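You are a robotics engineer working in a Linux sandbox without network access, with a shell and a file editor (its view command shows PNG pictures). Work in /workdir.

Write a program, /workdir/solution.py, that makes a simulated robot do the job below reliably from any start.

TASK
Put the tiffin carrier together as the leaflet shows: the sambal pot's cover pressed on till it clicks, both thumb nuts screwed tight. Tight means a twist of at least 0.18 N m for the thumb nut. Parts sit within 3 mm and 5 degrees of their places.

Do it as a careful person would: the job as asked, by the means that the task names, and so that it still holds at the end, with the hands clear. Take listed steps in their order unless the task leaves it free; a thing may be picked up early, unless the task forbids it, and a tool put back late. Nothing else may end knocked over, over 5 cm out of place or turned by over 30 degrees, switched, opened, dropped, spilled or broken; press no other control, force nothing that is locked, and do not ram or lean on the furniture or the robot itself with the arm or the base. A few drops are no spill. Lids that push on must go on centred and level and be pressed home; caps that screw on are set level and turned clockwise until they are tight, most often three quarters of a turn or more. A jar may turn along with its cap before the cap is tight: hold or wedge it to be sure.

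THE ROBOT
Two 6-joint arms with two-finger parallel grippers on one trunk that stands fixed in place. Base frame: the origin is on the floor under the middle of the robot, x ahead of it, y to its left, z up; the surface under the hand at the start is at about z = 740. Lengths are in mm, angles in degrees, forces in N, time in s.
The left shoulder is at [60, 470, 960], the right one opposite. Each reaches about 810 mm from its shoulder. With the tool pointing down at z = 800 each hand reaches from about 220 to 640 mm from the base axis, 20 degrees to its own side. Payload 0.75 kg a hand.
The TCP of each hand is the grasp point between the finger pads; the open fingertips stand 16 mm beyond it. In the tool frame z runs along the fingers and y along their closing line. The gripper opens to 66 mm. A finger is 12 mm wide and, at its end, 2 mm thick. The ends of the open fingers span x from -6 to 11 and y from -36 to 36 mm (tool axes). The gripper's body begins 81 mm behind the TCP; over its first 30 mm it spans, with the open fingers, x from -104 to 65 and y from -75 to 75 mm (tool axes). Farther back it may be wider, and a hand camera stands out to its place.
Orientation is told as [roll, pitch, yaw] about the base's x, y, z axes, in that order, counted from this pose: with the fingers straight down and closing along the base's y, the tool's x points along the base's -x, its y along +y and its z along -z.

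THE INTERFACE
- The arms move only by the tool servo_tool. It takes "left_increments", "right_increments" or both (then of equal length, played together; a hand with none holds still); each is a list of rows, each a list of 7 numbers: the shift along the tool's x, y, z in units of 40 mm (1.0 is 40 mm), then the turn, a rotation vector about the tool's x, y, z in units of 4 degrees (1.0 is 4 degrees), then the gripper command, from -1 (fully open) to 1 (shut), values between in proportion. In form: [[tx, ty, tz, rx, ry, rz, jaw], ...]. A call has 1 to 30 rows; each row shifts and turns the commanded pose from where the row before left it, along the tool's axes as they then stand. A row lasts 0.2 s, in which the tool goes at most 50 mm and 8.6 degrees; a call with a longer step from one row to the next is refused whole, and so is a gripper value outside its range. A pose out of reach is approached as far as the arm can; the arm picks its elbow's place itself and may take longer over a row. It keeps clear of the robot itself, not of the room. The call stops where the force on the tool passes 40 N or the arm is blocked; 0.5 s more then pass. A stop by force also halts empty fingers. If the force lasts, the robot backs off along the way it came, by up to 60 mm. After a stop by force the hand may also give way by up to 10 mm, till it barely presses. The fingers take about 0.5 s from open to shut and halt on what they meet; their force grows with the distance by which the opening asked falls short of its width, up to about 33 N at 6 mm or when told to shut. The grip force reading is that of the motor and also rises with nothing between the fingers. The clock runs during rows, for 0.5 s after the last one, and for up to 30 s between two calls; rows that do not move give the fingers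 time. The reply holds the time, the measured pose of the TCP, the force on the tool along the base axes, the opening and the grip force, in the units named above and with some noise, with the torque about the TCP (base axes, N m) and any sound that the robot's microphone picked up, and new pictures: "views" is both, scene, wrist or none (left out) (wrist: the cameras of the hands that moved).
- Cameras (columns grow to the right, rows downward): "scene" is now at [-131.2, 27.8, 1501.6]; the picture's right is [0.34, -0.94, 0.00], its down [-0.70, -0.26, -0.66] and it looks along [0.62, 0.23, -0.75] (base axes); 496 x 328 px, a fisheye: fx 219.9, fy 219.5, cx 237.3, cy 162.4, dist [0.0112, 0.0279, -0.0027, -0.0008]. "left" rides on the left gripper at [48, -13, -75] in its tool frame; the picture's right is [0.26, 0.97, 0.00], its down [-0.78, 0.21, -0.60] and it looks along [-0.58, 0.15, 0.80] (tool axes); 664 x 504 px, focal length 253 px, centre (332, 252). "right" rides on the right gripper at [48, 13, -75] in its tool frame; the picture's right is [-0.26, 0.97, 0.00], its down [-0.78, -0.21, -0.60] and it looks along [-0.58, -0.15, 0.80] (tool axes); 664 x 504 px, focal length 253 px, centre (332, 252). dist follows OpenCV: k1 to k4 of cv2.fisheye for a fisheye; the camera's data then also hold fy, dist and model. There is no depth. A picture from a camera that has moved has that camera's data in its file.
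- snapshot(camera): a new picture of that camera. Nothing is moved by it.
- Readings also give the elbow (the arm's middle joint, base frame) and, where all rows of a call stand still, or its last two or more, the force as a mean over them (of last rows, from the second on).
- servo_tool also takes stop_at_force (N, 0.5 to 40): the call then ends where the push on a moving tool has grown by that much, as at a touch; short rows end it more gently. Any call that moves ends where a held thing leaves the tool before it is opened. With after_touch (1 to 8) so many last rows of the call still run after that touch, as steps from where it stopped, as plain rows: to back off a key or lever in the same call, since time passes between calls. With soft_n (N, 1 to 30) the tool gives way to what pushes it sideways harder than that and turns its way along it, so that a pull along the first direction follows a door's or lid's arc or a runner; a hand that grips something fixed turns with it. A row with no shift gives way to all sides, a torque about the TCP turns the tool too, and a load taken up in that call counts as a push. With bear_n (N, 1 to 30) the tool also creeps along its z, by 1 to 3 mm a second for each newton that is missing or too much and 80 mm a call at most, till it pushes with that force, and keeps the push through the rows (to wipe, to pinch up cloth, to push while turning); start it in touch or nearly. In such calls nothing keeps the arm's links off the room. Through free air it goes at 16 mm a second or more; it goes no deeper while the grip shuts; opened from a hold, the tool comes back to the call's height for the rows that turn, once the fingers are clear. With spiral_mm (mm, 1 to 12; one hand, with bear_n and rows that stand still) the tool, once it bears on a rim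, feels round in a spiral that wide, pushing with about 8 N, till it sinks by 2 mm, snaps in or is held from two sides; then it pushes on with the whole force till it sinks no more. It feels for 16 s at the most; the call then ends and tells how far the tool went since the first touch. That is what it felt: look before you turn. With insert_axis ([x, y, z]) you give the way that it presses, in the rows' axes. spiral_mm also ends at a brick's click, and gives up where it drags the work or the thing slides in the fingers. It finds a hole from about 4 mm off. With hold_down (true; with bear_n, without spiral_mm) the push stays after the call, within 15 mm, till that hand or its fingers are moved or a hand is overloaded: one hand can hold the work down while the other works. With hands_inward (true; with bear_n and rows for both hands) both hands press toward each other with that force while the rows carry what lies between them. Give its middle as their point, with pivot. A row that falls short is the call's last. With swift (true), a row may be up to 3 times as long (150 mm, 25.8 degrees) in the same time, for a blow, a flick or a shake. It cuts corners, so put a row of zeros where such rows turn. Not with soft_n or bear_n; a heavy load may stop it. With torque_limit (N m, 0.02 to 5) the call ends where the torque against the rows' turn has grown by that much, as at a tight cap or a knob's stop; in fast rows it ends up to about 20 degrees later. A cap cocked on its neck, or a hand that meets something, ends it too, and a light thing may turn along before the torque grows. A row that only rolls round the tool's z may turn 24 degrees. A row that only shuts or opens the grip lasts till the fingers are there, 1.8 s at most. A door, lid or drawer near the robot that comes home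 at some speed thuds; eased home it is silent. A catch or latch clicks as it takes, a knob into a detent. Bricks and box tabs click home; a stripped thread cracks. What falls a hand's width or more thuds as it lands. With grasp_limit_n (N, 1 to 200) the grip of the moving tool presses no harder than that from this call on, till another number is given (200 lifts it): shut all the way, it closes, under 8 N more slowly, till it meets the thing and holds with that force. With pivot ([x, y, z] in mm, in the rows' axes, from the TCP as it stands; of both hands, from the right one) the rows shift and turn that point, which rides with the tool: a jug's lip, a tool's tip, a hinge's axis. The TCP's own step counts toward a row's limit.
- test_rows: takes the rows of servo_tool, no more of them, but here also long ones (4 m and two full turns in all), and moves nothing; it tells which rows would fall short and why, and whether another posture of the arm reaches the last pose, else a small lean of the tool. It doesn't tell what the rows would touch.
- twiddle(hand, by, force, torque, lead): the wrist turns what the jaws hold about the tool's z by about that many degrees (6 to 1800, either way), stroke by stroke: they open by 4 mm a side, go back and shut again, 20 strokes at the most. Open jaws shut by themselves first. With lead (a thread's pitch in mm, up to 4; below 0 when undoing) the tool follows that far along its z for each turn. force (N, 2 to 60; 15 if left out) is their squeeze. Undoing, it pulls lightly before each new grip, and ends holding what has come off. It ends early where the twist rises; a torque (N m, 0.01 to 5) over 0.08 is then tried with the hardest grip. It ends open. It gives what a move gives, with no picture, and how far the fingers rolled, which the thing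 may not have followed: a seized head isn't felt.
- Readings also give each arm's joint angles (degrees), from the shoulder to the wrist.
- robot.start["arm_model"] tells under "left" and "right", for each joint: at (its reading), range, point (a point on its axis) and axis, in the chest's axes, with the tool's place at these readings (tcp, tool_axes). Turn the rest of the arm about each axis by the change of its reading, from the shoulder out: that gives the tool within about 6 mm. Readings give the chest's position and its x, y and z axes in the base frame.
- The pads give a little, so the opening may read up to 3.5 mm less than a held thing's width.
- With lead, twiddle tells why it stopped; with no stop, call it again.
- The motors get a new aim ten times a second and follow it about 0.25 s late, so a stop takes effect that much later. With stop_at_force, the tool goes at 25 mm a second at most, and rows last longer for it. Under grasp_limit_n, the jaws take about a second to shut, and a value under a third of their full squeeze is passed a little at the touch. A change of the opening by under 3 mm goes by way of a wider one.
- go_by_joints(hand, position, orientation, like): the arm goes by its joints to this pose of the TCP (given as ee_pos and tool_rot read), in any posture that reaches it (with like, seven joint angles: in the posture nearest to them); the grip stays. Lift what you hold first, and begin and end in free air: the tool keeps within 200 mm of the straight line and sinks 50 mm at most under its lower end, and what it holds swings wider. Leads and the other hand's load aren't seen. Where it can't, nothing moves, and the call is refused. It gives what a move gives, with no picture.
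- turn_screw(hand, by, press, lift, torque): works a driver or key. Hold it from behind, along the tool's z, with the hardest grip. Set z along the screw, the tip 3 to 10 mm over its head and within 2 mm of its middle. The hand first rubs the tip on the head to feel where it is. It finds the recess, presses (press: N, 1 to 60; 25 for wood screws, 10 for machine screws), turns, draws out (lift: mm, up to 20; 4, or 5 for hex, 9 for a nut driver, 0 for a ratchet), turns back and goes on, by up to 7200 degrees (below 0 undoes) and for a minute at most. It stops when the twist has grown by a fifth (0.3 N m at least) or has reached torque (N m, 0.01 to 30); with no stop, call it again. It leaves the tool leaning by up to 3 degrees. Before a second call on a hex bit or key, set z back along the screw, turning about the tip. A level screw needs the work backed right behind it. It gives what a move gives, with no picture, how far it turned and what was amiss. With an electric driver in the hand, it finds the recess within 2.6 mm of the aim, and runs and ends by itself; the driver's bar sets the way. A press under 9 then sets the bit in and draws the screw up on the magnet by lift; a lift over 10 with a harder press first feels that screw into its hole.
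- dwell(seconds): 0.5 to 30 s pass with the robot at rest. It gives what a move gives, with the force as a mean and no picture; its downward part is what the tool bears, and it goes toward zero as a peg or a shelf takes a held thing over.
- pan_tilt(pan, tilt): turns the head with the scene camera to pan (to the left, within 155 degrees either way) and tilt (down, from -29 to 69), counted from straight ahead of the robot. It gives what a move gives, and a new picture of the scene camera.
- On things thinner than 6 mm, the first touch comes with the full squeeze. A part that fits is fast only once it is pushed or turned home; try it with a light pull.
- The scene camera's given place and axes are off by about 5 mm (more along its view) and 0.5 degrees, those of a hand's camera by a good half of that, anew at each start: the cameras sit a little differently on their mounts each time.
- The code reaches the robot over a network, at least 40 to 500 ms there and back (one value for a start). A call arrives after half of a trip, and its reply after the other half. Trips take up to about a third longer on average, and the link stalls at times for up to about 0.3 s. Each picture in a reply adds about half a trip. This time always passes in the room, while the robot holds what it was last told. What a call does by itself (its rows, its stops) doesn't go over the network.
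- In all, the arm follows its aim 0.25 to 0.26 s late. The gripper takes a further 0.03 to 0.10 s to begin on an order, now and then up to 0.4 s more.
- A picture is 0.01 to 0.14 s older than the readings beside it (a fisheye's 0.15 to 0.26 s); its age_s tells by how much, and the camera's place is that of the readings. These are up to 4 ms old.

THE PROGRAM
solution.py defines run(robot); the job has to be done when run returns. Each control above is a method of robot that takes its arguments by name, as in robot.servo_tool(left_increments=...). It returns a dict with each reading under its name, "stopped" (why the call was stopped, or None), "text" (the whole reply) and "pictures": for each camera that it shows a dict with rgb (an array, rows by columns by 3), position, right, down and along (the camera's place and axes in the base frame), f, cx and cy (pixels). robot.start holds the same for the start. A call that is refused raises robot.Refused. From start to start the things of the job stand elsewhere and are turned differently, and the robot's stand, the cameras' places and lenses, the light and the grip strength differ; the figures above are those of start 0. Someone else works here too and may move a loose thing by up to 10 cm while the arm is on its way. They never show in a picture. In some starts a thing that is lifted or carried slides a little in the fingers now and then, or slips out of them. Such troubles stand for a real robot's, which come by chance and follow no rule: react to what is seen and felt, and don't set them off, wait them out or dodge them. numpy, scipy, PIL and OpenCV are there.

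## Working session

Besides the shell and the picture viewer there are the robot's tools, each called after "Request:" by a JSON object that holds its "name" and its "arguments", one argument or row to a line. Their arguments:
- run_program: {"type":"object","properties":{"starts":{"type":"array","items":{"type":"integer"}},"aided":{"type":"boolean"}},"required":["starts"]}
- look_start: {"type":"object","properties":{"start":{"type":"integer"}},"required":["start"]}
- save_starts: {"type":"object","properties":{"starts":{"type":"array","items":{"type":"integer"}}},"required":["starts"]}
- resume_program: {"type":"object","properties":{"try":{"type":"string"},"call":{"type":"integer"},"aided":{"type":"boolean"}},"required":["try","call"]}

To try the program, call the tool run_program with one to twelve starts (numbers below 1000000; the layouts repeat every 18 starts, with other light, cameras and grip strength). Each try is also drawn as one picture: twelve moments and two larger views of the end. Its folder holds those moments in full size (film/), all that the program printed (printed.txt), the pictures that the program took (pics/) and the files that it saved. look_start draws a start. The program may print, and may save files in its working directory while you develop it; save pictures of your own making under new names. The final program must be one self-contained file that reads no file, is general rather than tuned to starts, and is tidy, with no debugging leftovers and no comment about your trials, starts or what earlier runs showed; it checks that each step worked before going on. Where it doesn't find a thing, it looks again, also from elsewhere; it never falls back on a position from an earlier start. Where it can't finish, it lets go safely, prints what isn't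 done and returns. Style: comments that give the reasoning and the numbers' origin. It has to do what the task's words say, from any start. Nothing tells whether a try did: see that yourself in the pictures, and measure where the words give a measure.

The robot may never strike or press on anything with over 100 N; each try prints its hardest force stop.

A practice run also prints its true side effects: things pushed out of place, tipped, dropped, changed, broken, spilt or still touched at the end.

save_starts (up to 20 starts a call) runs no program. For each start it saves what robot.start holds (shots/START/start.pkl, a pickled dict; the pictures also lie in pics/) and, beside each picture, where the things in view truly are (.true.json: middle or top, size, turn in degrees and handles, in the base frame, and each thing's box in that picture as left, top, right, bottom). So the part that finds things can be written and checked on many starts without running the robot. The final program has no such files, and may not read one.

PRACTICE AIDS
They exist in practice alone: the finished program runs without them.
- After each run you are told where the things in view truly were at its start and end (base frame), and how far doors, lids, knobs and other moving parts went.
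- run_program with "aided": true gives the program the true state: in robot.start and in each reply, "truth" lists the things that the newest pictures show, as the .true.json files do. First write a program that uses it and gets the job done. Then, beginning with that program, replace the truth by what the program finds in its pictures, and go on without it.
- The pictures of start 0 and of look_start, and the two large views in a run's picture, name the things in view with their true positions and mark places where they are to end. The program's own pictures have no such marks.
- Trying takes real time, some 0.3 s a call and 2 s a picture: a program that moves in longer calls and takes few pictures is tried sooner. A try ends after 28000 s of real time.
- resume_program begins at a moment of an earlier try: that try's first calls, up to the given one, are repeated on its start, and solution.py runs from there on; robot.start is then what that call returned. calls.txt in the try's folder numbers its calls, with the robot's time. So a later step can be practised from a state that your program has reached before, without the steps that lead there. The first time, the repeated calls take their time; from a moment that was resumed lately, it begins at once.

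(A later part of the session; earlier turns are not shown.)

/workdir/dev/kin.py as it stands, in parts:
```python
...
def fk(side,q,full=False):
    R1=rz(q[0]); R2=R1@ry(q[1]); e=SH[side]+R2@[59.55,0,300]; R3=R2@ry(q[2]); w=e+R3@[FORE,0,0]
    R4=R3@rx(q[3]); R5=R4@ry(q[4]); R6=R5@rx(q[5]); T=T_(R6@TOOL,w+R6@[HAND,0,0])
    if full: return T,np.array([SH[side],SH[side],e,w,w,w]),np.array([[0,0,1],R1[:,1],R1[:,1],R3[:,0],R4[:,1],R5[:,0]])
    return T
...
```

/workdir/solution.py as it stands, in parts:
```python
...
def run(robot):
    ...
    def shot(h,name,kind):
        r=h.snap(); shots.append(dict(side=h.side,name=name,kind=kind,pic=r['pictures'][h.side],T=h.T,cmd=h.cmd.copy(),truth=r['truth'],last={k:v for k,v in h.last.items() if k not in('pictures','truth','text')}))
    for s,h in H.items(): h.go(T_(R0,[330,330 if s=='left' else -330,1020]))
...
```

View /tmp/m.png

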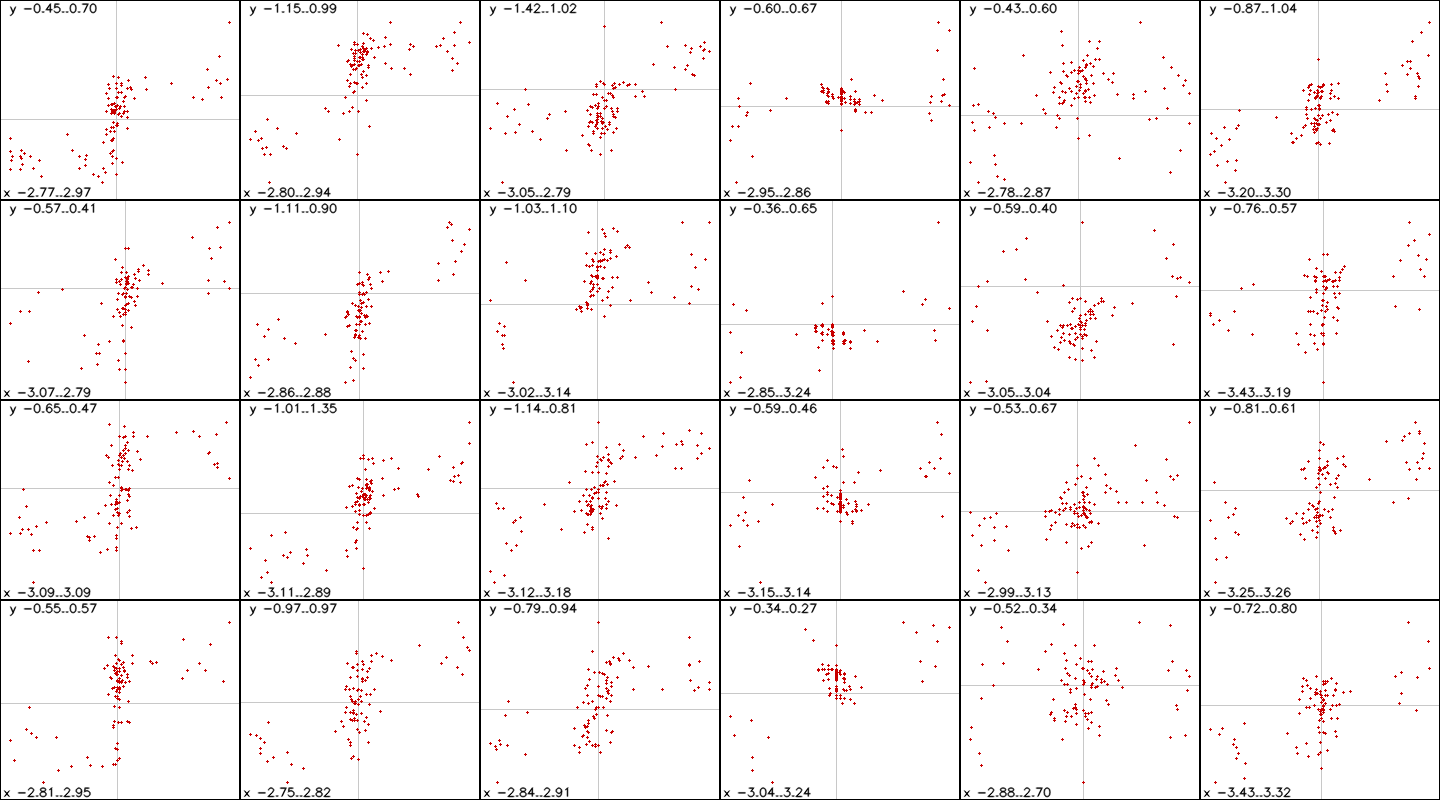

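```bash
mkdir -p /workdir/src; cd /workdir; cat > src/10_space.py <<'E'
import itertools

import cv2
import numpy as np
from scipy.spatial.transform import Rotation

# ----------------------------------------------------------------------------
# Poses: 4 x 4 matrices, mm.  A twist is a shift (mm) and a rotation vector (rad).
# ----------------------------------------------------------------------------


class Trouble(Exception):
    """A step did not work out; the text says what was seen or felt."""


def pose(turn=np.eye(3), place=(0, 0, 0)):
    T = np.eye(4)
    T[:3, :3], T[:3, 3] = turn, place
    return T


def shift(x=0, y=0, z=0):
    return pose(place=(x, y, z))


def about(axis, degrees):
    """A turn about axis 0, 1 or 2 (x, y or z)."""
    c, s = np.cos(np.radians(degrees)), np.sin(np.radians(degrees))
    i, j = (axis + 1) % 3, (axis + 2) % 3
    T = np.eye(4)
    T[i, i], T[i, j], T[j, i], T[j, j] = c, -s, s, c
    return T


def inverse(T):
    return pose(T[:3, :3].T, -T[:3, :3].T @ T[:3, 3])


def apply(T, points):
    return np.asarray(points, float) @ T[:3, :3].T + T[:3, 3]


def from_twist(twist):
    return pose(cv2.Rodrigues(np.array(twist[3:], float))[0], twist[:3])


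def to_twist(T):
    return np.r_[T[:3, 3], Rotation.from_matrix(T[:3, :3]).as_rotvec()]


def adjoint(T):
    """Carries a small twist from T's own axes to those that T is given in."""
    R, (x, y, z) = T[:3, :3], T[:3, 3]
    A = np.zeros((6, 6))
    A[:3, :3] = A[3:, 3:] = R
    A[:3, 3:] = np.array([[0, -z, y], [z, 0, -x], [-y, x, 0]]) @ R
    return A


def spread(mm, degrees):
    """The standard deviations of a twist; each part is one number or three."""
    return np.r_[np.ones(3) * mm, np.ones(3) * np.radians(degrees)]


def heading(T):
    return np.degrees(np.arctan2(T[1, 0] - T[0, 1], T[0, 0] + T[1, 1]))


def tilt(T):
    """The angle between T's z and the vertical, up or down."""
    return np.degrees(np.arccos(min(abs(T[2, 2]), 1)))


def level(T):
    return shift(*T[:3, 3]) @ about(2, heading(T))


def unit(v):
    return v / (np.linalg.norm(v, axis=-1, keepdims=True) + 1e-12)


# ----------------------------------------------------------------------------
# The arms' kinematics.  Link lengths and ranges are those of robot.start's
# arm model; joints turn about z, y, y, x, y, x of the link before them.
# ----------------------------------------------------------------------------

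AXES = (2, 1, 1, 0, 1, 0)
UPPER_ARM, FOREARM, HAND = np.array([59.55, 0, 300]), 300.0, 199.74
LINKS = [shift(), shift(*UPPER_ARM), shift(FOREARM), shift(), shift(), shift(HAND) @ about(1, 90)]
# The wrist stays bent one way, off its singular straight posture, and the
# elbow stays 14 degrees short of straight, so that corrections have room.
JOINT_RANGE = np.array([[-130, 130], [-70, 68], [-65, 80], [-110, 110], [12, 120], [-170, 170]])
DOWN = about(1, 180)  # the tool at roll, pitch, yaw = 0


def joint_frames(shoulder, q):
    """The frame of each joint, and last that of the TCP."""
    frames, T = [], shift(*shoulder)
    for axis, angle, link in zip(AXES, q, LINKS):
        frames.append(T @ about(axis, angle))
        T = frames[-1] @ link
    return frames + [T]


def joints_for(shoulder, T):
    """The joint angles that give the TCP this pose, elbow up; None if too far."""
    x, y, z = T[:3, 3] - HAND * T[:3, 2] - shoulder
    upper, far = np.linalg.norm(UPPER_ARM), np.linalg.norm([x, y, z])
    if not 50 < far < upper + FOREARM:
        return None
    crook = np.arctan2(UPPER_ARM[0], UPPER_ARM[2])
    rise = np.arcsin(z / far) + np.arccos((upper ** 2 + far ** 2 - FOREARM ** 2) / (2 * upper * far))
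    elbow = np.arccos((upper ** 2 + FOREARM ** 2 - far ** 2) / (2 * upper * FOREARM))
    q = np.degrees([np.arctan2(y, x), np.pi / 2 - rise - crook, np.pi / 2 + crook - elbow])
    M = (about(2, q[0]) @ about(1, q[1] + q[2])).T[:3, :3] @ T[:3, :3] @ about(1, -90)[:3, :3]
    wrist = np.arctan2(M[1, 0], -M[2, 0]), np.arccos(np.clip(M[0, 0], -1, 1)), np.arctan2(M[0, 1], M[0, 2])
    return np.r_[q, np.degrees(wrist)]


def jacobian(shoulder, q):
    """The twist, in base axes about the base's origin, for a degree of each joint."""
    frames = np.array(joint_frames(shoulder, q)[:6])
    axes = frames[range(6), :3, AXES]
    return np.radians(np.c_[np.cross(frames[:, :3, 3], axes), axes].T)
E
cat > src/20_arm.py <<'E'


# ----------------------------------------------------------------------------
# Moving an arm
# ----------------------------------------------------------------------------

OPEN = 66.0
# A moving joint trails its command by this many degrees (its friction over its
# stiffness), measured by driving each joint to and fro.
DEAD_BAND = np.array([0.27, 0.5, 0.42, 0.05, 0.08, 0.27])
# Degrees that a joint gives way for each N m, from its sag under gravity.
GIVE = np.array([0.2, 0.14, 0.11, 0.5, 0.3, 3.0])


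class Arm:
    """One arm.  All poses and joint angles are true ones: readings plus `offset`."""

    def __init__(self, robot, side):
        self.robot, self.side = robot, side
        self.sign = 1 if side == "left" else -1
        self.shoulder = np.array([60.0, 470.0 * self.sign, 960.0])
        self.offset = np.zeros(6)      # true minus read joint angles; see Eyes.adjust
        self.sag = np.zeros(6)         # command minus reading in the middle of the dead band
        self.opening = OPEN            # as commanded
        self.held = self.grip = None   # the thing in the hand and its pose in tool axes
        self.sounds = ""
        self.take_reading(robot.start)
        self.command = self.reading.copy()
        self.told_mount = inverse(self.tcp_at(self.reading)) @ camera_pose(robot.start["pictures"][side])
        self.mount = self.told_mount.copy()

    def take_reading(self, reply):
        turn = Rotation.from_euler("xyz", reply[self.side + "_tool_rot"], degrees=True).as_matrix()
        self.reading = joints_for(self.shoulder, pose(turn, reply[self.side + "_ee_pos"]) @ DOWN)
        self.width = reply[self.side + "_grip_width"]
        self.reply = reply

    @property
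    def q(self):
        return self.reading + self.offset

    @property
    def tcp(self):
        return self.tcp_at(self.q)

    def tcp_at(self, q):
        return joint_frames(self.shoulder, q)[-1]

    def reach(self, T, spare=0):
        """The joint angles for this pose if they lie `spare` degrees within range."""
        q = joints_for(self.shoulder, T)
        if q is not None and np.all((q > JOINT_RANGE[:, 0] + spare) & (q < JOINT_RANGE[:, 1] - spare)):
            return q
        return None

    def play(self, commands, rest=0, **options):
        """Sends joint commands as rows, one each, and `rest` rows that stand still."""
        jaw = 1 - 2 * self.opening / OPEN
        poses = [self.tcp_at(c) for c in [self.command, *commands]]
        steps = [to_twist(inverse(a) @ b) / spread(40, 4) for a, b in zip(poses, poses[1:])]
        rows = [[*map(float, step), jaw] for step in steps + [np.zeros(6)] * rest]
        for first in range(0, len(rows), 30):
            self.take_reading(self.robot.servo_tool(**{self.side + "_increments": rows[first:first + 30]}, **options))
            self.sounds += self.reply["text"]
            if self.reply["stopped"]:
                self.forget_command()
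                raise Trouble(f"the {self.side} arm was stopped: {self.reply['stopped']}")
        if len(commands):
            self.command = commands[-1]

    def forget_command(self):
        """After the robot has set its own aim, that aim is about where the arm is."""
        self.command = self.reading + self.sag

    def follow(self, way, pace=40, touching=False):
        """Goes through these joint angles, `pace` mm and a fifth as many degrees a row.

        Each joint is led by its dead band, so that it starts at once and ends on
        the spot.  In free air the lag that is left shows how far the joint sags."""
        start, commands = self.reading, []
        lead = self.command - start
        for a, b in zip([self.q, *way], way):
            moving = np.abs(b - a) > 0.02
            lead = np.where(moving, self.sag + DEAD_BAND * np.sign(b - a), lead)
            probes = [self.tcp_at(a + (b - a) * t) for t in np.linspace(0, 1, 7)]
            size = np.max([np.linalg.norm(to_twist(inverse(u) @ v).reshape(2, 3), axis=1)
                           for u, v in zip(probes, probes[1:])], axis=0) * 6
            count = int(max(size[0] / pace, np.degrees(size[1]) / min(pace / 5, 6.5))) + 1
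            commands += [a + (b - a) * (k + 1) / count - self.offset + lead for k in range(count)]
        self.play(commands, rest=1)
        if not touching:
            went = moving & ((self.reading - start) * np.sign(b - a) > 0.08) | (np.abs(b - a) > 1)
            self.sag = np.where(went, self.command - self.reading - DEAD_BAND * np.sign(b - a), self.sag)

    def miss(self, goal, point):
        """How far a point of the tool is from its place at the goal, and the turn left."""
        now = self.tcp
        return np.r_[apply(goal, point) - apply(now, point), to_twist(goal @ inverse(now))[3:]]

    def steer(self, goal, point=(0, 0, 0), pace=15, touching=False):
        """One straight move to the goal.

        The three big joints stick and cannot be turned back by a hair.  Where
        that would be needed they stay, and the wrist, which follows exactly,
        brings `point` (tool axes) to its place sideways and sets the heading."""
        end = joints_for(self.shoulder, goal)
        if end is None:
            raise Trouble(f"a place is out of the {self.side} arm's reach")
        start, twist = self.tcp, to_twist(inverse(self.tcp) @ goal)
        count = int(np.linalg.norm(twist[:3]) / 15) + 1
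        way = np.array([joints_for(self.shoulder, start @ from_twist(twist * (k + 1) / count)) for k in range(count)])
        turn = end - self.q
        back = turn * (self.command - self.reading - self.sag) < 0
        stay = (np.abs(turn) < np.where(back, 0.15, 0.05)) & (np.arange(6) < 3)
        change = np.where(stay, -turn, 0)
        J = (adjoint(shift(*-apply(goal, point))) @ jacobian(self.shoulder, end))[[0, 1, 5]] * [[1], [1], [100]]
        change[3:] = -np.linalg.solve(J[:, 3:].T @ J[:, 3:] + 0.02 * np.eye(3), J[:, 3:].T @ J @ change)
        self.follow(list(way + change * (np.arange(count)[:, None] + 1) / count), pace, touching)

    def settle(self, goal, point=(0, 0, 0), within=0.4):
        """Steers till the point is within so many mm sideways, and near in height."""
        for _ in range(6):
            miss = self.miss(goal, point)
            if max(np.hypot(*miss[:2]), abs(miss[2]) / 3, 50 * abs(miss[5]), 25 * np.hypot(*miss[3:5])) < within:
                return
            self.steer(goal, point)

    def set_opening(self, opening):
        self.opening = float(np.clip(opening, 0, OPEN))
        self.play([], rest=3)


def camera_pose(picture):
    u, _, v = np.linalg.svd(np.transpose([picture["right"], picture["down"], picture["along"]]))
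    return pose(u @ v, picture["position"])
E
cat > dev/build.py <<'E'
import glob,sys
def source(upto='99'): return ''.join(open(f).read() for f in sorted(glob.glob('/workdir/src/*.py')) if f.split('/')[-1][:2]<=upto)
if __name__=='__main__':
    s=source()
    for f in sys.argv[1:]: s+='\n'+open(f).read()
    open('/workdir/solution.py','w').write(s)
E
cat > dev/probe1.py <<'E'
import pickle,time
np.set_printoptions(precision=2, suppress=True, linewidth=160)
SURVEY=[(330,300,1010,0,0,0),(430,300,1010,0,10,0),(520,300,1010,0,22,0),(450,400,1000,65,10,-20),(420,430,1000,-90,-5,0),(440,280,1000,-90,12,0),(400,150,1010,-50,12,0),(330,110,1010,0,0,-15),(480,130,1020,0,20,-15)]
def run(robot):
    t0=time.time(); A={s:Arm(robot,s) for s in ['left','right']}; shots=[]; log=[]
    for a in A.values():
        a.take_reading(robot.go_by_joints(hand=a.side,position=[330,330*a.sign,1020],orientation=[0,0,0]))
        a.command=joints_for(a.shoulder,shift(330,330*a.sign,1020)@DOWN); print(a.reply['text'][:200].replace('\n','|'),a.command-a.reading)
    for a in A.values():
        park=a.q
        for x,y,z,yaw,tl,roll in SURVEY:
            T=shift(x,y*a.sign,z)@about(2,yaw*a.sign)@about(1,-tl)@about(0,roll*a.sign)@DOWN; q=a.reach(T)
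            if q is None: print('no',x,y,joints_for(a.shoulder,T)); continue
            a.follow([q]); r=robot.snapshot(camera=a.side); print(a.side,np.round(q),a.q-q,a.sag)
            shots.append(dict(side=a.side,pic=r['pictures'][a.side],truth=r.get('truth'),reading=a.reading.copy(),mount=a.told_mount,width=a.width))
        a.follow([park])
    print('survey',time.time()-t0,a.reply['t'])
    a=A['left']
    for T in [shift(330,100,1000)@DOWN,shift(380,60,1000)@about(2,-40)@about(1,-20)@DOWN]:
        a.follow([a.reach(shift(z=25)@T)]); print('far',a.miss(shift(z=25)@T,(0,0,0))*[1,1,1,57,57,57])
        for d in [(0,0,0),(0,0,0),(1.5,0,0),(1.5,0,0),(-1,2,0),(-1,2,0),(-1,2,-4),(-1,2,-8),(-1,2,-30),(-1,2,-50),(-1,2,-40),(-1,2,0)]:
            G=shift(*d)@T; a.steer(G); print(d,a.miss(G,(0,0,0))*[1,1,1,57,57,57])
    a.follow([a.reach(shift(330,330,1020)@DOWN)])
    r=robot.snapshot(camera='scene')
    pickle.dump(dict(shots=shots,scene=r['pictures']['scene'],truth=r.get('truth'),start={k:v for k,v in robot.start.items()}),open('log.pkl','wb'))
    print('time',time.time()-t0)
E
python3 dev/build.py dev/probe1.py; python3 - <<'E'
exec(open('/workdir/solution.py').read())
import sys; sys.path.insert(0,'/workdir/dev'); import kin
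q=np.array([20,10,-5,30,70,-40.]); sh=np.array([60,470,960.])
print(np.abs(joint_frames(sh,q)[-1]-kin.fk('left',q)).max(), joints_for(sh,kin.fk('left',q)), np.abs(DOWN[:3,:3]-kin.R0).max())
for x,y,z,yaw,tl,roll in SURVEY: print(joints_for(sh,shift(x,y,z)@about(2,yaw)@about(1,-tl)@about(0,roll)@DOWN))
E
```

```text
5.684341886080802e-14 [ 20.  10.  -5.  30.  70. -40.] 1.2246467991473532e-16
[-32.2   -6.69  17.29   0.    79.41 -32.2 ]
[-26.88   3.92   5.39   4.74  71.81 -28.02]
[-23.81  12.75  -4.27   9.9   61.59 -27.  ]
[-12.67  -5.07  20.39   6.2   53.11 -78.68]
[-9.06  2.07  9.21  5.02 79.55 79.99]
[-21.34  10.26  -0.82 -11.49  76.4   70.96]
[-42.61  13.4   -7.16  -1.61  71.86   7.73]
[-48.79  10.39  -2.46 -10.39  70.96 -46.35]
[-39.16  19.72 -15.71   0.52  61.18 -36.65]
```

Request:
{"name": "run_program", "arguments": {
  "starts": [0,1,2,3,4,5,6,7,8,9,10,11],
  "aided": true
}}

```text
start 0: the program ran to its end; ended at 90 s after 68 calls; force stops 0; side effects: none; picture: runs/006_start0/film.png
truly, at the start (base frame, mm): tiffin frame middle [485.0, -21.0, 824.0], turned -161.0 degrees; green tiffin tier middle [394.0, 317.0, 770.0], turned 161.0 degrees; yellow tiffin tier middle [583.0, 332.0, 770.0], turned 177.0 degrees; pink tiffin tier middle [445.0, -245.0, 769.0], turned 180.0 degrees; tier divider middle [423.0, 204.0, 762.0], turned -88.0 degrees; sambal pot middle [555.0, 179.0, 759.0], turned 168.0 degrees; tiffin lid middle [445.0, -405.0, 757.0], turned 180.0 degrees; tiffin handle middle [637.0, -333.0, 769.0], turned 34.0 degrees; sambal pot cover middle [628.0, -93.0, 746.0], turned 173.0 degrees; thumb nut middle [328.0, 175.0, 748.0], turned 121.0 degrees; thumb nut middle [313.0, -237.0, 748.0], turned -114.0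 degrees; black tier tray middle [490.0, 286.0, 747.0], turned -88.0 degrees
truly, at the end (base frame, mm): tiffin frame middle [485.0, -21.0, 824.0], turned -161.0 degrees; green tiffin tier middle [394.0, 317.0, 770.0], turned 161.0 degrees; yellow tiffin tier middle [583.0, 332.0, 770.0], turned 177.0 degrees; pink tiffin tier middle [445.0, -245.0, 769.0], turned 180.0 degrees; tier divider middle [423.0, 204.0, 762.0], turned -88.0 degrees; sambal pot middle [555.0, 179.0, 759.0], turned 168.0 degrees; tiffin lid middle [445.0, -405.0, 757.0], turned 180.0 degrees; tiffin handle middle [637.0, -333.0, 769.0], turned 34.0 degrees; sambal pot cover middle [628.0, -93.0, 746.0], turned 173.0 degrees; thumb nut middle [313.0, -237.0, 748.0], turned -114.0 degrees; black lid tray middle [500.0, -330.0, 745.0], turned -90.0 degrees; black tier tray middle [490.0, 286.0, 747.0], turned -88.0 degrees
9 -0.69 -0.04 -0.14  0.12]
left [-49.  10.  -2. -10.  71. -46.] [ 0.1   0.12 -0.16  0.02  0.03  0.3 ] [-0.12 -1.01 -0.52 -0.06 -0.17 -0.18]
left [-39.  20. -16.   1.  61. -37.] [ 0.3  -0.12  0.34 -0.38 -0.05  0.28] [-0.41 -0.89 -0.86  0.32 -0.11 -0.47]
right [32. -7. 17. -0. 79. 32.] [ 0.24  0.51  0.6  -0.11  0.02  0.05] [-0.24 -0.51 -0.6   0.   -0.02 -0.05]
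right [27.  4.  5. -5. 72. 28.] [-0.14  0.56 -0.4   0.17  0.43  0.12] [-0.1  -1.07 -0.21 -0.17 -0.45 -0.17]
right [ 24.  13.  -4. -10.  62.  27.] [-0.24 -0.01  0.13 -0.01 -0.12 -0.48] [ 0.15 -1.06 -0.34 -0.17 -0.33  0.31]
right [13. -5. 20. -6. 53. 79.] [ 0.17 -0.05 -0.02 -0.16 -0.08  0.52] [-0.02 -1.01 -0.32 -0.01 -0.25 -0.21]
right [  9.   2.   9.  -5.  80. -80.] [ 0.16 -0.17  0.19 -0.05 -0.33 -0.12] [-0.18 -0.85 -0.5   0.05  0.08 -0.09]
right [ 21.  10.  -1.  11.  76. -71.] [-0.13  0.16 -0.05 -0.11  0.19 -0.22] [-0.06 -1.   -0.46  0.16 -0.11  0.13]
right [43. 13. -7.  2. 72. -8.] [ 0.07 -0.1   0.14 -0.   -0.14  0.07] [-0.12 -0.9  -0.59  0.16  0.02  0.07]
right [49. 10. -2. 10. 71. 46.] [-0.15  0.14  0.09 -0.05  0.   -0.05] [ 0.03 -1.04 -0.68  0.2   0.02  0.11]
right [ 39.  20. -16.  -1.  61.  37.] [-0.16  0.12 -0.16  0.02  0.19  0.26] [ 0.19 -1.16 -0.52  0.19 -0.17 -0.15]
survey 44.53013491630554 54.1
far [ 1.7  1.2  7.1 -0.9 -0.2  0.2]
(0, 0, 0) [-2.9 -0.9  0.7 -0.4  0.2 -0.2]
(0, 0, 0) [-1.6 -1.4 -0.4 -0.1  0.3 -0. ]
(1.5, 0, 0) [ 0.8 -0.1 -1.7  0.1  0.1  0. ]
(1.5, 0, 0) [ 0.1  0.4 -2.7  0.2  0.3  0.1]
(-1, 2, 0) [-0.8 -0.1 -1.4  0.1  0.2 -0.1]
(-1, 2, 0) [ 0.  -0.4 -0.9 -0.   0.2  0. ]
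(-1, 2, -4) [-0.3 -0.7  0.1  0.   0.4 -0. ]
(-1, 2, -8) [ 0.2 -1.1 -2.5 -0.3  0.2  0.1]
(-1, 2, -30) [-0.3  0.8 -2.9  0.1  0.3  0.1]
(-1, 2, -50) [-0.3 -0.6 -0.9  0.   0.5  0.2]
(-1, 2, -40) [-0.1  0.7  2.3 -0.6 -0.2  0. ]
(-1, 2, 0) [-0.3 -0.8  6.7 -0.9 -0.2 -0.1]
far [-0.2  -1.9   0.5  -0.34 -0.11 -0.27]
(0, 0, 0) [ 0.8   1.   -3.4   0.74  0.16  0.27]
(0, 0, 0) [ 0.2  -0.5  -3.9   0.27  0.03  0.07]
(1.5, 0, 0) [-0.5  -0.1  -0.5   0.07 -0.06 -0.07]
(1.5, 0, 0) [-0.9   0.2  -0.4   0.21 -0.04 -0.03]
(-1, 2, 0) [-0.9   1.2   2.1  -0.19 -0.23 -0.1 ]
(-1, 2, 0) [ 0.6  -1.4   0.7  -0.34  0.03  0.3 ]
(-1, 2, -4) [ 0.9   0.4  -0.1   0.26  0.17 -0.16]
(-1, 2, -8) [-0.1  -0.2  -3.5  -0.23  0.59  0.39]
(-1, 2, -30) [ 0.9   1.2  -2.7   0.33  0.11 -0.13]
(-1, 2, -50) [ 1.   -0.1   0.    0.21 -0.18  0.  ]
(-1, 2, -40) [-0.2  -0.6   3.   -0.39 -0.32 -0.13]
(-1, 2, 0) [ 0.    0.1   5.   -0.38 -0.46  0.1 ]
time 69.92584991455078

start 1: the program ran to its end; ended at 104 s after 68 calls; force stops 0; side effects: none; picture: runs/006_start1/film.png
truly, at the start (base frame, mm): tiffin frame middle [489.0, -38.0, 824.0], turned 142.0 degrees; green tiffin tier middle [390.0, 331.0, 769.0], turned 83.0 degrees; yellow tiffin tier middle [532.0, 315.0, 769.0], turned -89.0 degrees; pink tiffin tier middle [395.0, -245.0, 769.0], turned -180.0 degrees; tier divider middle [391.0, 173.0, 762.0], turned -89.0 degrees; sambal pot middle [307.0, 37.0, 755.0], turned -161.0 degrees; tiffin lid middle [362.0, -401.0, 757.0], turned -173.0 degrees; tiffin handle middle [616.0, -328.0, 769.0], turned 34.0 degrees; sambal pot cover middle [315.0, -112.0, 746.0], turned 137.0 degrees; thumb nut middle [624.0, 302.0, 748.0], turned -134.0 degrees; thumb nut middle [277.0, -218.0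, 748.0], turned 0.0 degrees; black lid tray middle [450.0, -330.0, 745.0], turned -90.0 degrees; tiffin leaflet middle [730.0, -40.0, 873.0], turned -90.0 degrees; black tier tray middle [460.0, 254.0, 747.0], turned -89.0 degrees
truly, at the end (base frame, mm): tiffin frame middle [489.0, -38.0, 824.0], turned 142.0 degrees; green tiffin tier middle [390.0, 331.0, 769.0], turned 83.0 degrees; yellow tiffin tier middle [532.0, 315.0, 769.0], turned -89.0 degrees; pink tiffin tier middle [395.0, -245.0, 769.0], turned -180.0 degrees; tier divider middle [391.0, 173.0, 762.0], turned -89.0 degrees; sambal pot middle [307.0, 37.0, 755.0], turned -161.0 degrees; tiffin lid middle [362.0, -401.0, 757.0], turned -173.0 degrees; tiffin handle middle [616.0, -328.0, 769.0], turned 34.0 degrees; sambal pot cover middle [315.0, -112.0, 746.0], turned 137.0 degrees; thumb nut middle [624.0, 302.0, 748.0], turned -134.0 degrees; thumb nut middle [277.0, -218.0, 748.0], turned 0.0 degrees; black lid tray middle [450.0, -330.0, 745.0], turned -90.0 degrees; black tier tray middle [460.0, 254.0, 747.0], turned -89.0 degrees
 -0.88 -0.68  0.05  0.05  0.15]
left [-49.  10.  -2. -10.  71. -46.] [ 0.21  0.25  0.    0.2  -0.03  0.4 ] [ 0.04 -1.13 -0.68 -0.15  0.08 -0.25]
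left [-39.  20. -16.   1.  61. -37.] [ 0.04 -0.35  0.2  -0.14  0.13 -0.5 ] [ 0.01 -0.78 -0.88 -0.01 -0.06  0.25]
right [32. -7. 17. -0. 79. 32.] [ 0.3   0.64  0.54 -0.15  0.09  0.02] [-0.3  -0.64 -0.54  0.   -0.09 -0.02]
right [27.  4.  5. -5. 72. 28.] [-0.38  0.13  0.11 -0.02  0.11 -0.15] [ 0.07 -0.77 -0.64  0.02 -0.2   0.13]
right [ 24.  13.  -4. -10.  62.  27.] [ 0.03  0.06  0.06  0.19 -0.32  0.05] [ 0.04 -0.83 -0.71 -0.17  0.12  0.08]
right [13. -5. 20. -6. 53. 79.] [-0.04 -0.07 -0.21 -0.12  0.46 -0.02] [ 0.08 -0.76 -0.5  -0.05 -0.34  0.1 ]
right [  9.   2.   9.  -5.  80. -80.] [ 0.19 -0.01  0.07 -0.07 -0.41  0.51] [-0.12 -0.75 -0.57  0.02  0.08 -0.42]
right [ 21.  10.  -1.  11.  76. -71.] [ 0.11 -0.    0.26 -0.11 -0.3  -0.11] [-0.23 -0.75 -0.83  0.13  0.37 -0.3 ]
right [43. 13. -7.  2. 72. -8.] [ 0.02  0.09 -0.42  0.01  0.54 -0.17] [-0.25 -0.84 -0.4   0.12 -0.16 -0.14]
right [49. 10. -2. 10. 71. 46.] [-0.18  0.41 -0.12 -0.17 -0.04 -0.17] [-0.06 -1.25 -0.28  0.29 -0.13  0.04]
right [ 39.  20. -16.  -1.  61.  37.] [-0.31 -0.43  0.53  0.41 -0.12 -0.15] [ 0.24 -0.81 -0.81 -0.12 -0.    0.19]
survey 53.147873401641846 63.2
far [ 0.   0.1  3.3 -0.5 -0.1  0.3]
(0, 0, 0) [-0.2  0.8  1.4 -0.2 -0.  -0.3]
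(0, 0, 0) [-0.2  0.7  1.4 -0.2 -0.  -0.2]
(1.5, 0, 0) [ 0.3 -1.1  2.9 -0.3 -0.2  0.2]
(1.5, 0, 0) [-0.8 -0.2 -0.   0.3 -0.3 -0. ]
(-1, 2, 0) [-1.9 -0.8  4.5 -0.2 -0.3 -0.1]
(-1, 2, 0) [-1.6 -0.9 -1.1 -0.   0.3 -0.1]
(-1, 2, -4) [ 0.   0.  -1.6  0.1  0.2 -0.1]
(-1, 2, -8) [ 0.6 -0.5 -1.5  0.1  0.1 -0.1]
(-1, 2, -30) [ 0.   0.2 -2.1  0.1  0.1 -0.1]
(-1, 2, -50) [-0.3  0.3  0.1  0.2  0.2 -0.1]
(-1, 2, -40) [ 0.4 -0.3  2.  -0.4 -0.3  0. ]
(-1, 2, 0) [ 0.6  0.6  2.2 -0.5 -0.4  0.1]
far [-0.3  -0.9   1.2   0.14  0.02 -0.26]
(0, 0, 0) [ 0.    0.   -3.1   0.62 -0.13 -0.29]
(0, 0, 0) [ 0.7  -0.4   1.2  -0.26 -0.17  0.26]
(1.5, 0, 0) [-0.9  0.5 -0.4 -0.  -0.   0.1]
(1.5, 0, 0) [-0.4  -0.3   1.4  -0.2  -0.09  0.07]
(-1, 2, 0) [ 0.4   0.7   3.6  -0.34  0.03 -0.  ]
(-1, 2, 0) [-0.5  -0.9  -1.9   0.27  0.03 -0.03]
(-1, 2, -4) [ 2.1   0.1  -1.1  -0.21  0.04  0.03]
(-1, 2, -8) [-1.2  -0.7  -1.2  -0.14 -0.02 -0.03]
(-1, 2, -30) [-0.5  -0.5   0.3   0.29 -0.38 -0.03]
(-1, 2, -50) [-0.6  -0.3  -0.4   0.49 -0.15 -0.13]
(-1, 2, -40) [-1.   -1.6   3.4  -0.47 -0.13 -0.3 ]
(-1, 2, 0) [-0.7  -0.3   3.9  -0.48  0.01 -0.33]
time 80.28055810928345

start 2: the program ran to its end; ended at 88 s after 68 calls; force stops 0; side effects: none; picture: runs/006_start2/film.png
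truly, at the start (base frame, mm): tiffin frame middle [496.0, 44.0, 824.0], turned -92.0 degrees; green tiffin tier middle [391.0, 407.0, 769.0], turned -90.0 degrees; yellow tiffin tier middle [555.0, 368.0, 769.0], turned 167.0 degrees; pink tiffin tier middle [332.0, 46.0, 765.0], turned 120.0 degrees; tier divider middle [394.0, 267.0, 762.0], turned -90.0 degrees; sambal pot middle [341.0, 218.0, 759.0], turned 177.0 degrees; tiffin lid middle [438.0, -351.0, 757.0], turned -179.0 degrees; tiffin handle middle [682.0, -347.0, 766.0], turned -86.0 degrees; sambal pot cover middle [608.0, -338.0, 750.0], turned -127.0 degrees; thumb nut middle [624.0, -39.0, 748.0], turned -26.0 degrees; thumb nut middle [361.0, -207.0, 752.0], turned 92.0 degrees; black tier tray middle [464.0, 347.0, 747.0], turned -90.0 degrees; black lid tray middle [492.0, -275.0, 745.0], turned -89.0 degrees
truly, at the end (base frame, mm): tiffin frame middle [496.0, 44.0, 824.0], turned -92.0 degrees; green tiffin tier middle [391.0, 407.0, 769.0], turned -90.0 degrees; yellow tiffin tier middle [555.0, 368.0, 769.0], turned 167.0 degrees; pink tiffin tier middle [332.0, 46.0, 765.0], turned 120.0 degrees; tier divider middle [394.0, 267.0, 762.0], turned -90.0 degrees; sambal pot middle [341.0, 218.0, 759.0], turned 177.0 degrees; tiffin lid middle [438.0, -351.0, 757.0], turned -179.0 degrees; tiffin handle middle [682.0, -347.0, 766.0], turned -86.0 degrees; sambal pot cover middle [608.0, -338.0, 750.0], turned -127.0 degrees; thumb nut middle [624.0, -39.0, 748.0], turned -26.0 degrees; thumb nut middle [361.0, -207.0, 752.0], turned 92.0 degrees; black tier tray middle [464.0, 347.0, 747.0], turned -90.0 degrees; black lid tray middle [492.0, -275.0, 745.0], turned -89.0 degrees
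 -0.68  0.26 -0.13 -0.29]
left [-49.  10.  -2. -10.  71. -46.] [ 0.19  0.34 -0.28  0.33  0.06 -0.27] [-0.07 -1.23 -0.4  -0.08 -0.19 -0.02]
left [-39.  20. -16.   1.  61. -37.] [ 0.05 -0.6   1.   -0.06 -0.52 -0.2 ] [-0.12 -0.63 -1.4  -0.02  0.33  0.19]
right [32. -7. 17. -0. 79. 32.] [ 0.08  0.64  0.86  0.17 -0.29  0.04] [-0.08 -0.64 -0.86  0.    0.29 -0.04]
right [27.  4.  5. -5. 72. 28.] [ 0.04  0.1  -0.15  0.2   0.18  0.47] [-0.12 -0.74 -0.7  -0.2   0.12 -0.51]
right [ 24.  13.  -4. -10.  62.  27.] [-0.05  0.02  0.23 -0.03  0.09 -0.55] [-0.07 -0.76 -0.93 -0.17  0.02  0.05]
right [13. -5. 20. -6. 53. 79.] [-0.16 -0.26 -0.18 -0.19 -0.02 -0.08] [ 0.09 -0.5  -0.75  0.02  0.04  0.13]
right [  9.   2.   9.  -5.  80. -80.] [-0.07  0.44 -0.47  0.06  0.35  0.31] [ 0.16 -0.94 -0.28 -0.04 -0.31 -0.18]
right [ 21.  10.  -1.  11.  76. -71.] [ 0.35 -0.25  0.36 -0.38 -0.29  0.02] [-0.19 -0.69 -0.64  0.34 -0.02 -0.2 ]
right [43. 13. -7.  2. 72. -8.] [-0.19  0.47 -0.35  0.43  0.14 -0.33] [ 0.01 -1.16 -0.29 -0.09 -0.17  0.13]
right [49. 10. -2. 10. 71. 46.] [-0.15  0.1  -0.02 -0.18  0.16 -0.1 ] [ 0.16 -1.26 -0.27  0.09 -0.33  0.23]
right [ 39.  20. -16.  -1.  61.  37.] [-0.07 -0.39  0.66  0.32 -0.43  0.08] [ 0.23 -0.87 -0.93 -0.23  0.1   0.14]
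survey 45.807039737701416 53.6
far [-1.6  1.7  5.7 -0.7 -0.5  0.2]
(0, 0, 0) [-0.3 -0.1  2.4 -0.2 -0.1  0. ]
(0, 0, 0) [-0.1 -0.2  1.1  0.2  0.2  0. ]
(1.5, 0, 0) [ 0.8  0.2 -0.8  0.2  0.3  0. ]
(1.5, 0, 0) [ 0.3 -0.3 -1.8  0.1  0.2  0. ]
(-1, 2, 0) [-1.5  0.2 -1.2 -0.1  0.1 -0. ]
(-1, 2, 0) [ 0.1 -2.4  0.2 -0.2 -0.   0. ]
(-1, 2, -4) [-0.1 -0.9 -1.7  0.2  0.2  0. ]
(-1, 2, -8) [-0.5 -0.4 -4.   0.3  0.2 -0.1]
(-1, 2, -30) [-1.5 -0.6  0.8 -0.1  0.2 -0. ]
(-1, 2, -50) [-0.9 -1.7 -0.7 -0.1  0.3 -0. ]
(-1, 2, -40) [-0.7 -1.7  2.1 -0.5  0.   0. ]
(-1, 2, 0) [-2.3  0.3  2.6 -0.4 -0.  -0. ]
far [-0.4  -1.7   0.1  -0.41 -0.05 -0.2 ]
(0, 0, 0) [-0.6  -1.   -3.1   0.19  0.36  0.26]
(0, 0, 0) [-0.7  -0.9  -2.9   0.26  0.3   0.2 ]
(1.5, 0, 0) [ 0.6  -0.   -3.5   0.13  0.15  0.2 ]
(1.5, 0, 0) [-0.1   0.7  -0.6   0.26  0.3   0.2 ]
(-1, 2, 0) [-0.6  -1.5   3.1  -0.47 -0.12 -0.2 ]
(-1, 2, 0) [-1.1  -0.   -0.2  -0.14  0.12  0.03]
(-1, 2, -4) [-0.1  -1.1  -0.   -0.14  0.12  0.23]
(-1, 2, -8) [-1.2  -0.3  -1.9   0.18  0.5   0.33]
(-1, 2, -30) [-0.4  -0.6  -4.1  -0.01  0.14  0.07]
(-1, 2, -50) [-0.5   0.    0.8   0.14  0.02  0.03]
(-1, 2, -40) [ 0.3  -0.5   1.2  -0.19 -0.23  0.2 ]
(-1, 2, 0) [-0.7   0.    4.6  -0.33 -0.24  0.07]
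time 71.27544379234314

start 3: the program ran to its end; ended at 97 s after 68 calls; force stops 0; side effects: none; picture: runs/006_start3/film.png
truly, at the start (base frame, mm): tiffin frame middle [458.0, -64.0, 824.0], turned -90.0 degrees; green tiffin tier middle [341.0, 323.0, 769.0], turned -92.0 degrees; yellow tiffin tier middle [504.0, 349.0, 769.0], turned 93.0 degrees; pink tiffin tier middle [376.0, -267.0, 769.0], turned 179.0 degrees; tier divider middle [338.0, 183.0, 762.0], turned -92.0 degrees; sambal pot middle [582.0, -9.0, 755.0], turned -112.0 degrees; tiffin lid middle [389.0, -427.0, 757.0], turned 156.0 degrees; tiffin handle middle [705.0, -366.0, 766.0], turned 87.0 degrees; sambal pot cover middle [339.0, -76.0, 746.0], turned -94.0 degrees; thumb nut middle [355.0, 8.0, 748.0], turned 28.0 degrees; thumb nut middle [588.0, -151.0, 748.0], turned -134.0 degrees; black lid tray middle [430.0, -354.0, 745.0], turned -91.0 degrees; black tier tray middle [412.0, 260.0, 747.0], turned -92.0 degrees
truly, at the end (base frame, mm): tiffin frame middle [458.0, -64.0, 824.0], turned -90.0 degrees; green tiffin tier middle [341.0, 323.0, 769.0], turned -92.0 degrees; yellow tiffin tier middle [504.0, 349.0, 769.0], turned 93.0 degrees; pink tiffin tier middle [376.0, -267.0, 769.0], turned 179.0 degrees; tier divider middle [338.0, 183.0, 762.0], turned -92.0 degrees; sambal pot middle [582.0, -9.0, 755.0], turned -112.0 degrees; tiffin lid middle [389.0, -427.0, 757.0], turned 156.0 degrees; tiffin handle middle [705.0, -366.0, 766.0], turned 87.0 degrees; sambal pot cover middle [339.0, -76.0, 746.0], turned -94.0 degrees; thumb nut middle [355.0, 8.0, 748.0], turned 28.0 degrees; thumb nut middle [588.0, -151.0, 748.0], turned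 -134.0 degrees; black lid tray middle [430.0, -354.0, 745.0], turned -91.0 degrees; black tier tray middle [412.0, 260.0, 747.0], turned -92.0 degrees
 -0.06 -0.03 -0.63 -0.13]
left [-49.  10.  -2. -10.  71. -46.] [ 0.13  0.24 -0.03  0.24 -0.17 -0.18] [-0.08 -1.3  -0.04 -0.27 -0.46  0.05]
left [-39.  20. -16.   1.  61. -37.] [ 0.19 -0.54  0.46 -0.14  0.02  0.15] [-0.27 -0.76 -0.5  -0.13 -0.49 -0.09]
right [32. -7. 17. -0. 79. 32.] [ 0.    0.82  0.56 -0.15 -0.11 -0.07] [-0.   -0.82 -0.56  0.    0.11  0.07]
right [27.  4.  5. -5. 72. 28.] [-0.17  0.24  0.31  0.09 -0.38 -0.05] [ 0.16 -1.06 -0.86 -0.09  0.48  0.13]
right [ 24.  13.  -4. -10.  62.  27.] [ 0.1  -0.18 -0.47  0.29  0.76 -0.04] [ 0.06 -0.89 -0.39 -0.38 -0.28  0.17]
right [13. -5. 20. -6. 53. 79.] [ 0.35 -0.27  0.47 -0.82 -0.47  0.63] [-0.29 -0.62 -0.86  0.44  0.19 -0.46]
right [  9.   2.   9.  -5.  80. -80.] [-0.19  0.26 -0.31  0.43  0.16 -0.27] [-0.1  -0.88 -0.55  0.01  0.03 -0.19]
right [ 21.  10.  -1.  11.  76. -71.] [ 0.22  0.15  0.07 -0.04 -0.05 -0.21] [-0.31 -1.03 -0.62  0.05  0.08  0.02]
right [43. 13. -7.  2. 72. -8.] [-0.19  0.04 -0.27 -0.    0.23  0.02] [-0.13 -1.07 -0.35  0.05 -0.15  0.  ]
right [49. 10. -2. 10. 71. 46.] [-0.17 -0.08  0.28 -0.21 -0.13  0.03] [ 0.05 -1.   -0.64  0.27 -0.02 -0.03]
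right [ 39.  20. -16.  -1.  61.  37.] [ 0.14  0.18 -0.2   0.06  0.18  0.15] [-0.09 -1.18 -0.43  0.2  -0.2  -0.18]
survey 50.378318071365356 59.1
far [ 1.2 -0.8  2.2 -0.5 -0.3  0.4]
(0, 0, 0) [-0.7 -0.6 -0.3 -0.2  0.1 -0.2]
(0, 0, 0) [ 0.1 -0.1  2.6  0.1 -0.2  0.4]
(1.5, 0, 0) [ 1.5 -0.7 -1.3 -0.2 -0.1 -0.1]
(1.5, 0, 0) [-1.1  0.2 -2.2 -0.   0.5 -0.1]
(-1, 2, 0) [-2.   1.4 -0.2  0.1  0.2 -0.2]
(-1, 2, 0) [-0.5 -0.6  0.2  0.1  0.2 -0.2]
(-1, 2, -4) [-0.9 -0.  -3.   0.2  0.3 -0.2]
(-1, 2, -8) [-1.4  0.9 -4.6  0.5  0.4 -0.2]
(-1, 2, -30) [ 0.4 -0.8 -1.1  0.4  0.2 -0.1]
(-1, 2, -50) [-0.1  0.5  0.3 -0.1 -0.1 -0.1]
(-1, 2, -40) [ 1.1 -1.8  3.  -0.3 -0.2 -0.1]
(-1, 2, 0) [-0.5 -0.4 -1.5 -0.1 -0.1 -0.2]
far [ 0.1  -0.4   1.4   0.16 -0.39 -0.56]
(0, 0, 0) [-1.6   0.8  -2.8   0.19  0.23  0.  ]
(0, 0, 0) [-1.   -0.2   2.6  -0.08  0.2   0.13]
(1.5, 0, 0) [ 0.1  -1.5   2.7  -0.29  0.24 -0.14]
(1.5, 0, 0) [ 1.6  -1.9   2.2  -0.61 -0.14  0.06]
(-1, 2, 0) [ 0.9   0.4   1.1   0.15 -0.26  0.1 ]
(-1, 2, 0) [-0.5  -0.6  -0.4  -0.07  0.06  0.16]
(-1, 2, -4) [-0.8  -0.8  -1.9   0.18  0.36 -0.03]
(-1, 2, -8) [ 0.4  -0.2  -1.   -0.19 -0.23  0.  ]
(-1, 2, -30) [-0.9   1.9  -5.2   0.07 -0.06  0.23]
(-1, 2, -50) [ 0.3   0.3  -0.7   0.07 -0.06  0.23]
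(-1, 2, -40) [ 0.9  -1.8   4.5  -0.33 -0.24 -0.03]
(-1, 2, 0) [-0.1  -0.6   1.4  -0.06 -0.08  0.1 ]
time 77.13293838500977

start 4: the program ran to its end; ended at 83 s after 68 calls; force stops 0; side effects: none; picture: runs/006_start4/film.png
truly, at the start (base frame, mm): tiffin frame middle [431.0, -37.0, 824.0], turned -75.0 degrees; green tiffin tier middle [364.0, 316.0, 769.0], turned -82.0 degrees; yellow tiffin tier middle [507.0, 315.0, 769.0], turned 100.0 degrees; pink tiffin tier middle [403.0, -237.0, 769.0], turned 178.0 degrees; tier divider middle [386.0, 178.0, 762.0], turned -82.0 degrees; sambal pot middle [485.0, 166.0, 759.0], turned 35.0 degrees; tiffin lid middle [438.0, -416.0, 757.0], turned 70.0 degrees; tiffin handle middle [604.0, -440.0, 769.0], turned 137.0 degrees; sambal pot cover middle [581.0, -197.0, 750.0], turned 160.0 degrees; thumb nut middle [329.0, 130.0, 752.0], turned 94.0 degrees; thumb nut middle [323.0, -106.0, 748.0], turned 155.0 degrees; black lid tray middle [456.0, -324.0, 745.0], turned -92.0 degrees; tiffin leaflet middle [731.0, -53.0, 873.0], turned -91.0 degrees; black tier tray middle [445.0, 267.0, 747.0], turned -82.0 degrees
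truly, at the end (base frame, mm): tiffin frame middle [431.0, -37.0, 824.0], turned -75.0 degrees; green tiffin tier middle [364.0, 316.0, 769.0], turned -82.0 degrees; yellow tiffin tier middle [507.0, 315.0, 769.0], turned 100.0 degrees; pink tiffin tier middle [403.0, -237.0, 769.0], turned 178.0 degrees; tier divider middle [386.0, 178.0, 762.0], turned -82.0 degrees; sambal pot middle [485.0, 166.0, 759.0], turned 35.0 degrees; tiffin lid middle [438.0, -416.0, 757.0], turned 70.0 degrees; tiffin handle middle [604.0, -440.0, 769.0], turned 137.0 degrees; sambal pot cover middle [581.0, -197.0, 750.0], turned 160.0 degrees; thumb nut middle [329.0, 130.0, 752.0], turned 94.0 degrees; thumb nut middle [323.0, -106.0, 748.0], turned 155.0 degrees; black lid tray middle [456.0, -324.0, 745.0], turned -92.0 degrees; black tier tray middle [445.0, 267.0, 747.0], turned -82.0 degrees
1 -0.47 -1.01 -0.12 -0.03  0.07]
left [-49.  10.  -2. -10.  71. -46.] [ 0.3   0.64 -0.45  0.02 -0.07  0.22] [-0.09 -1.1  -0.55 -0.14  0.04 -0.15]
left [-39.  20. -16.   1.  61. -37.] [-0.3  -0.47  1.1   0.39 -0.35 -0.88] [ 0.21 -0.63 -1.65 -0.53  0.38  0.74]
right [32. -7. 17. -0. 79. 32.] [ 0.22  0.6   0.6   0.08  0.05 -0.  ] [-0.22 -0.6  -0.6   0.   -0.05  0.  ]
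right [27.  4.  5. -5. 72. 28.] [-0.27  0.02  0.27 -0.    0.15  0.05] [ 0.05 -0.63 -0.87  0.   -0.2  -0.05]
right [ 24.  13.  -4. -10.  62.  27.] [-0.16 -0.07 -0.11  0.24  0.41 -0.56] [ 0.2  -0.56 -0.76 -0.24 -0.62  0.51]
right [13. -5. 20. -6. 53. 79.] [ 0.2   0.15 -0.22 -0.22 -0.52  0.33] [ 0.01 -0.7  -0.54 -0.02 -0.09  0.18]
right [  9.   2.   9.  -5.  80. -80.] [ 0.01  0.11  0.17  0.01 -0.18  0.13] [-0.   -0.82 -0.72 -0.04  0.08  0.05]
right [ 21.  10.  -1.  11.  76. -71.] [ 0.47 -0.3   0.61 -0.37 -0.17  0.49] [-0.47 -0.52 -1.32  0.33  0.25 -0.44]
right [43. 13. -7.  2. 72. -8.] [-0.32  0.09  0.    0.21 -0.16 -0.48] [-0.15 -0.61 -1.33  0.12  0.41  0.05]
right [49. 10. -2. 10. 71. 46.] [-0.17  0.19 -0.48 -0.    0.16 -0.04] [ 0.02 -0.8  -0.85  0.13  0.26  0.09]
right [ 39.  20. -16.  -1.  61.  37.] [ 0.04 -0.22 -0.2  -0.15  0.99  0.59] [-0.01 -0.57 -0.65  0.27 -0.74 -0.5 ]
survey 38.94420146942139 50.1
far [ 0.7 -3.8  1.8 -0.2 -0.3  0.2]
(0, 0, 0) [-2.6  0.2 -0.2 -0.1  0.1 -0.3]
(0, 0, 0) [-1.1 -0.9  2.8 -0.5 -0.2 -0.3]
(1.5, 0, 0) [-0.1 -0.1  2.5 -0.2 -0.1  0.2]
(1.5, 0, 0) [ 1.1 -0.5  2.5 -0.4 -0.2 -0.3]
(-1, 2, 0) [ 0.7  0.4  4.1 -0.3 -0.3  0.3]
(-1, 2, 0) [ 0.7 -1.   0.1 -0.3 -0.  -0. ]
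(-1, 2, -4) [ 0.1 -0.1 -1.8  0.4  0.4 -0.1]
(-1, 2, -8) [-0.2  0.  -5.2  0.3  0.6 -0.1]
(-1, 2, -30) [ 0.5 -0.7 -5.8  0.3  0.7  0. ]
(-1, 2, -50) [-0.5  0.2  0.6 -0.   0.3  0. ]
(-1, 2, -40) [ 0.3 -1.9  3.7 -0.5 -0.5  0.1]
(-1, 2, 0) [-0.3 -0.7  0.4 -0.1 -0.2 -0.4]
far [-0.4   1.3  -1.5   0.41  0.05  0.1 ]
(0, 0, 0) [-0.7  -0.4  -2.2   0.19  0.23  0.  ]
(0, 0, 0) [ 1.4  -1.6   1.7  -0.46 -0.26 -0.07]
(1.5, 0, 0) [ 0.  -1.1  1.4 -0.   0.  -0.1]
(1.5, 0, 0) [-0.1  -1.    2.   -0.33 -0.24 -0.13]
(-1, 2, 0) [-0.3  -0.6   3.4  -0.26 -0.17 -0.23]
(-1, 2, 0) [ 0.2   0.7  -1.1   0.01 -0.14  0.43]
(-1, 2, -4) [-0.1   0.2  -0.4   0.27  0.03  0.07]
(-1, 2, -8) [-1.2   0.5  -1.4   0.06  0.08  0.1 ]
(-1, 2, -30) [-0.6  -0.4  -5.8   0.39  0.32  0.03]
(-1, 2, -50) [-1.2   1.2  -0.5   0.26  0.17  0.13]
(-1, 2, -40) [ 0.1  -1.6   5.7  -0.65 -0.49 -0.56]
(-1, 2, 0) [-0.9   0.2   1.6  -0.02  0.27 -0.57]
time 55.86581635475159

start 5: the program ran to its end; ended at 85 s after 68 calls; force stops 0; side effects: none; picture: runs/006_start5/film.png
truly, at the start (base frame, mm): tiffin frame middle [453.0, 127.0, 824.0], turned -86.0 degrees; green tiffin tier middle [361.0, 456.0, 769.0], turned -81.0 degrees; yellow tiffin tier middle [522.0, 450.0, 769.0], turned -79.0 degrees; pink tiffin tier middle [365.0, -78.0, 769.0], turned -176.0 degrees; tier divider middle [384.0, 318.0, 762.0], turned -81.0 degrees; sambal pot middle [379.0, 271.0, 759.0], turned -30.0 degrees; tiffin lid middle [375.0, -238.0, 757.0], turned -176.0 degrees; tiffin handle middle [713.0, -198.0, 766.0], turned -59.0 degrees; sambal pot cover middle [514.0, -94.0, 750.0], turned -174.0 degrees; thumb nut middle [347.0, 127.0, 748.0], turned 131.0 degrees; thumb nut middle [471.0, -36.0, 752.0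], turned 123.0 degrees; black lid tray middle [425.0, -160.0, 745.0], turned -86.0 degrees; black tier tray middle [442.0, 407.0, 747.0], turned -81.0 degrees; tiffin leaflet middle [726.0, 120.0, 873.0], turned -90.0 degrees
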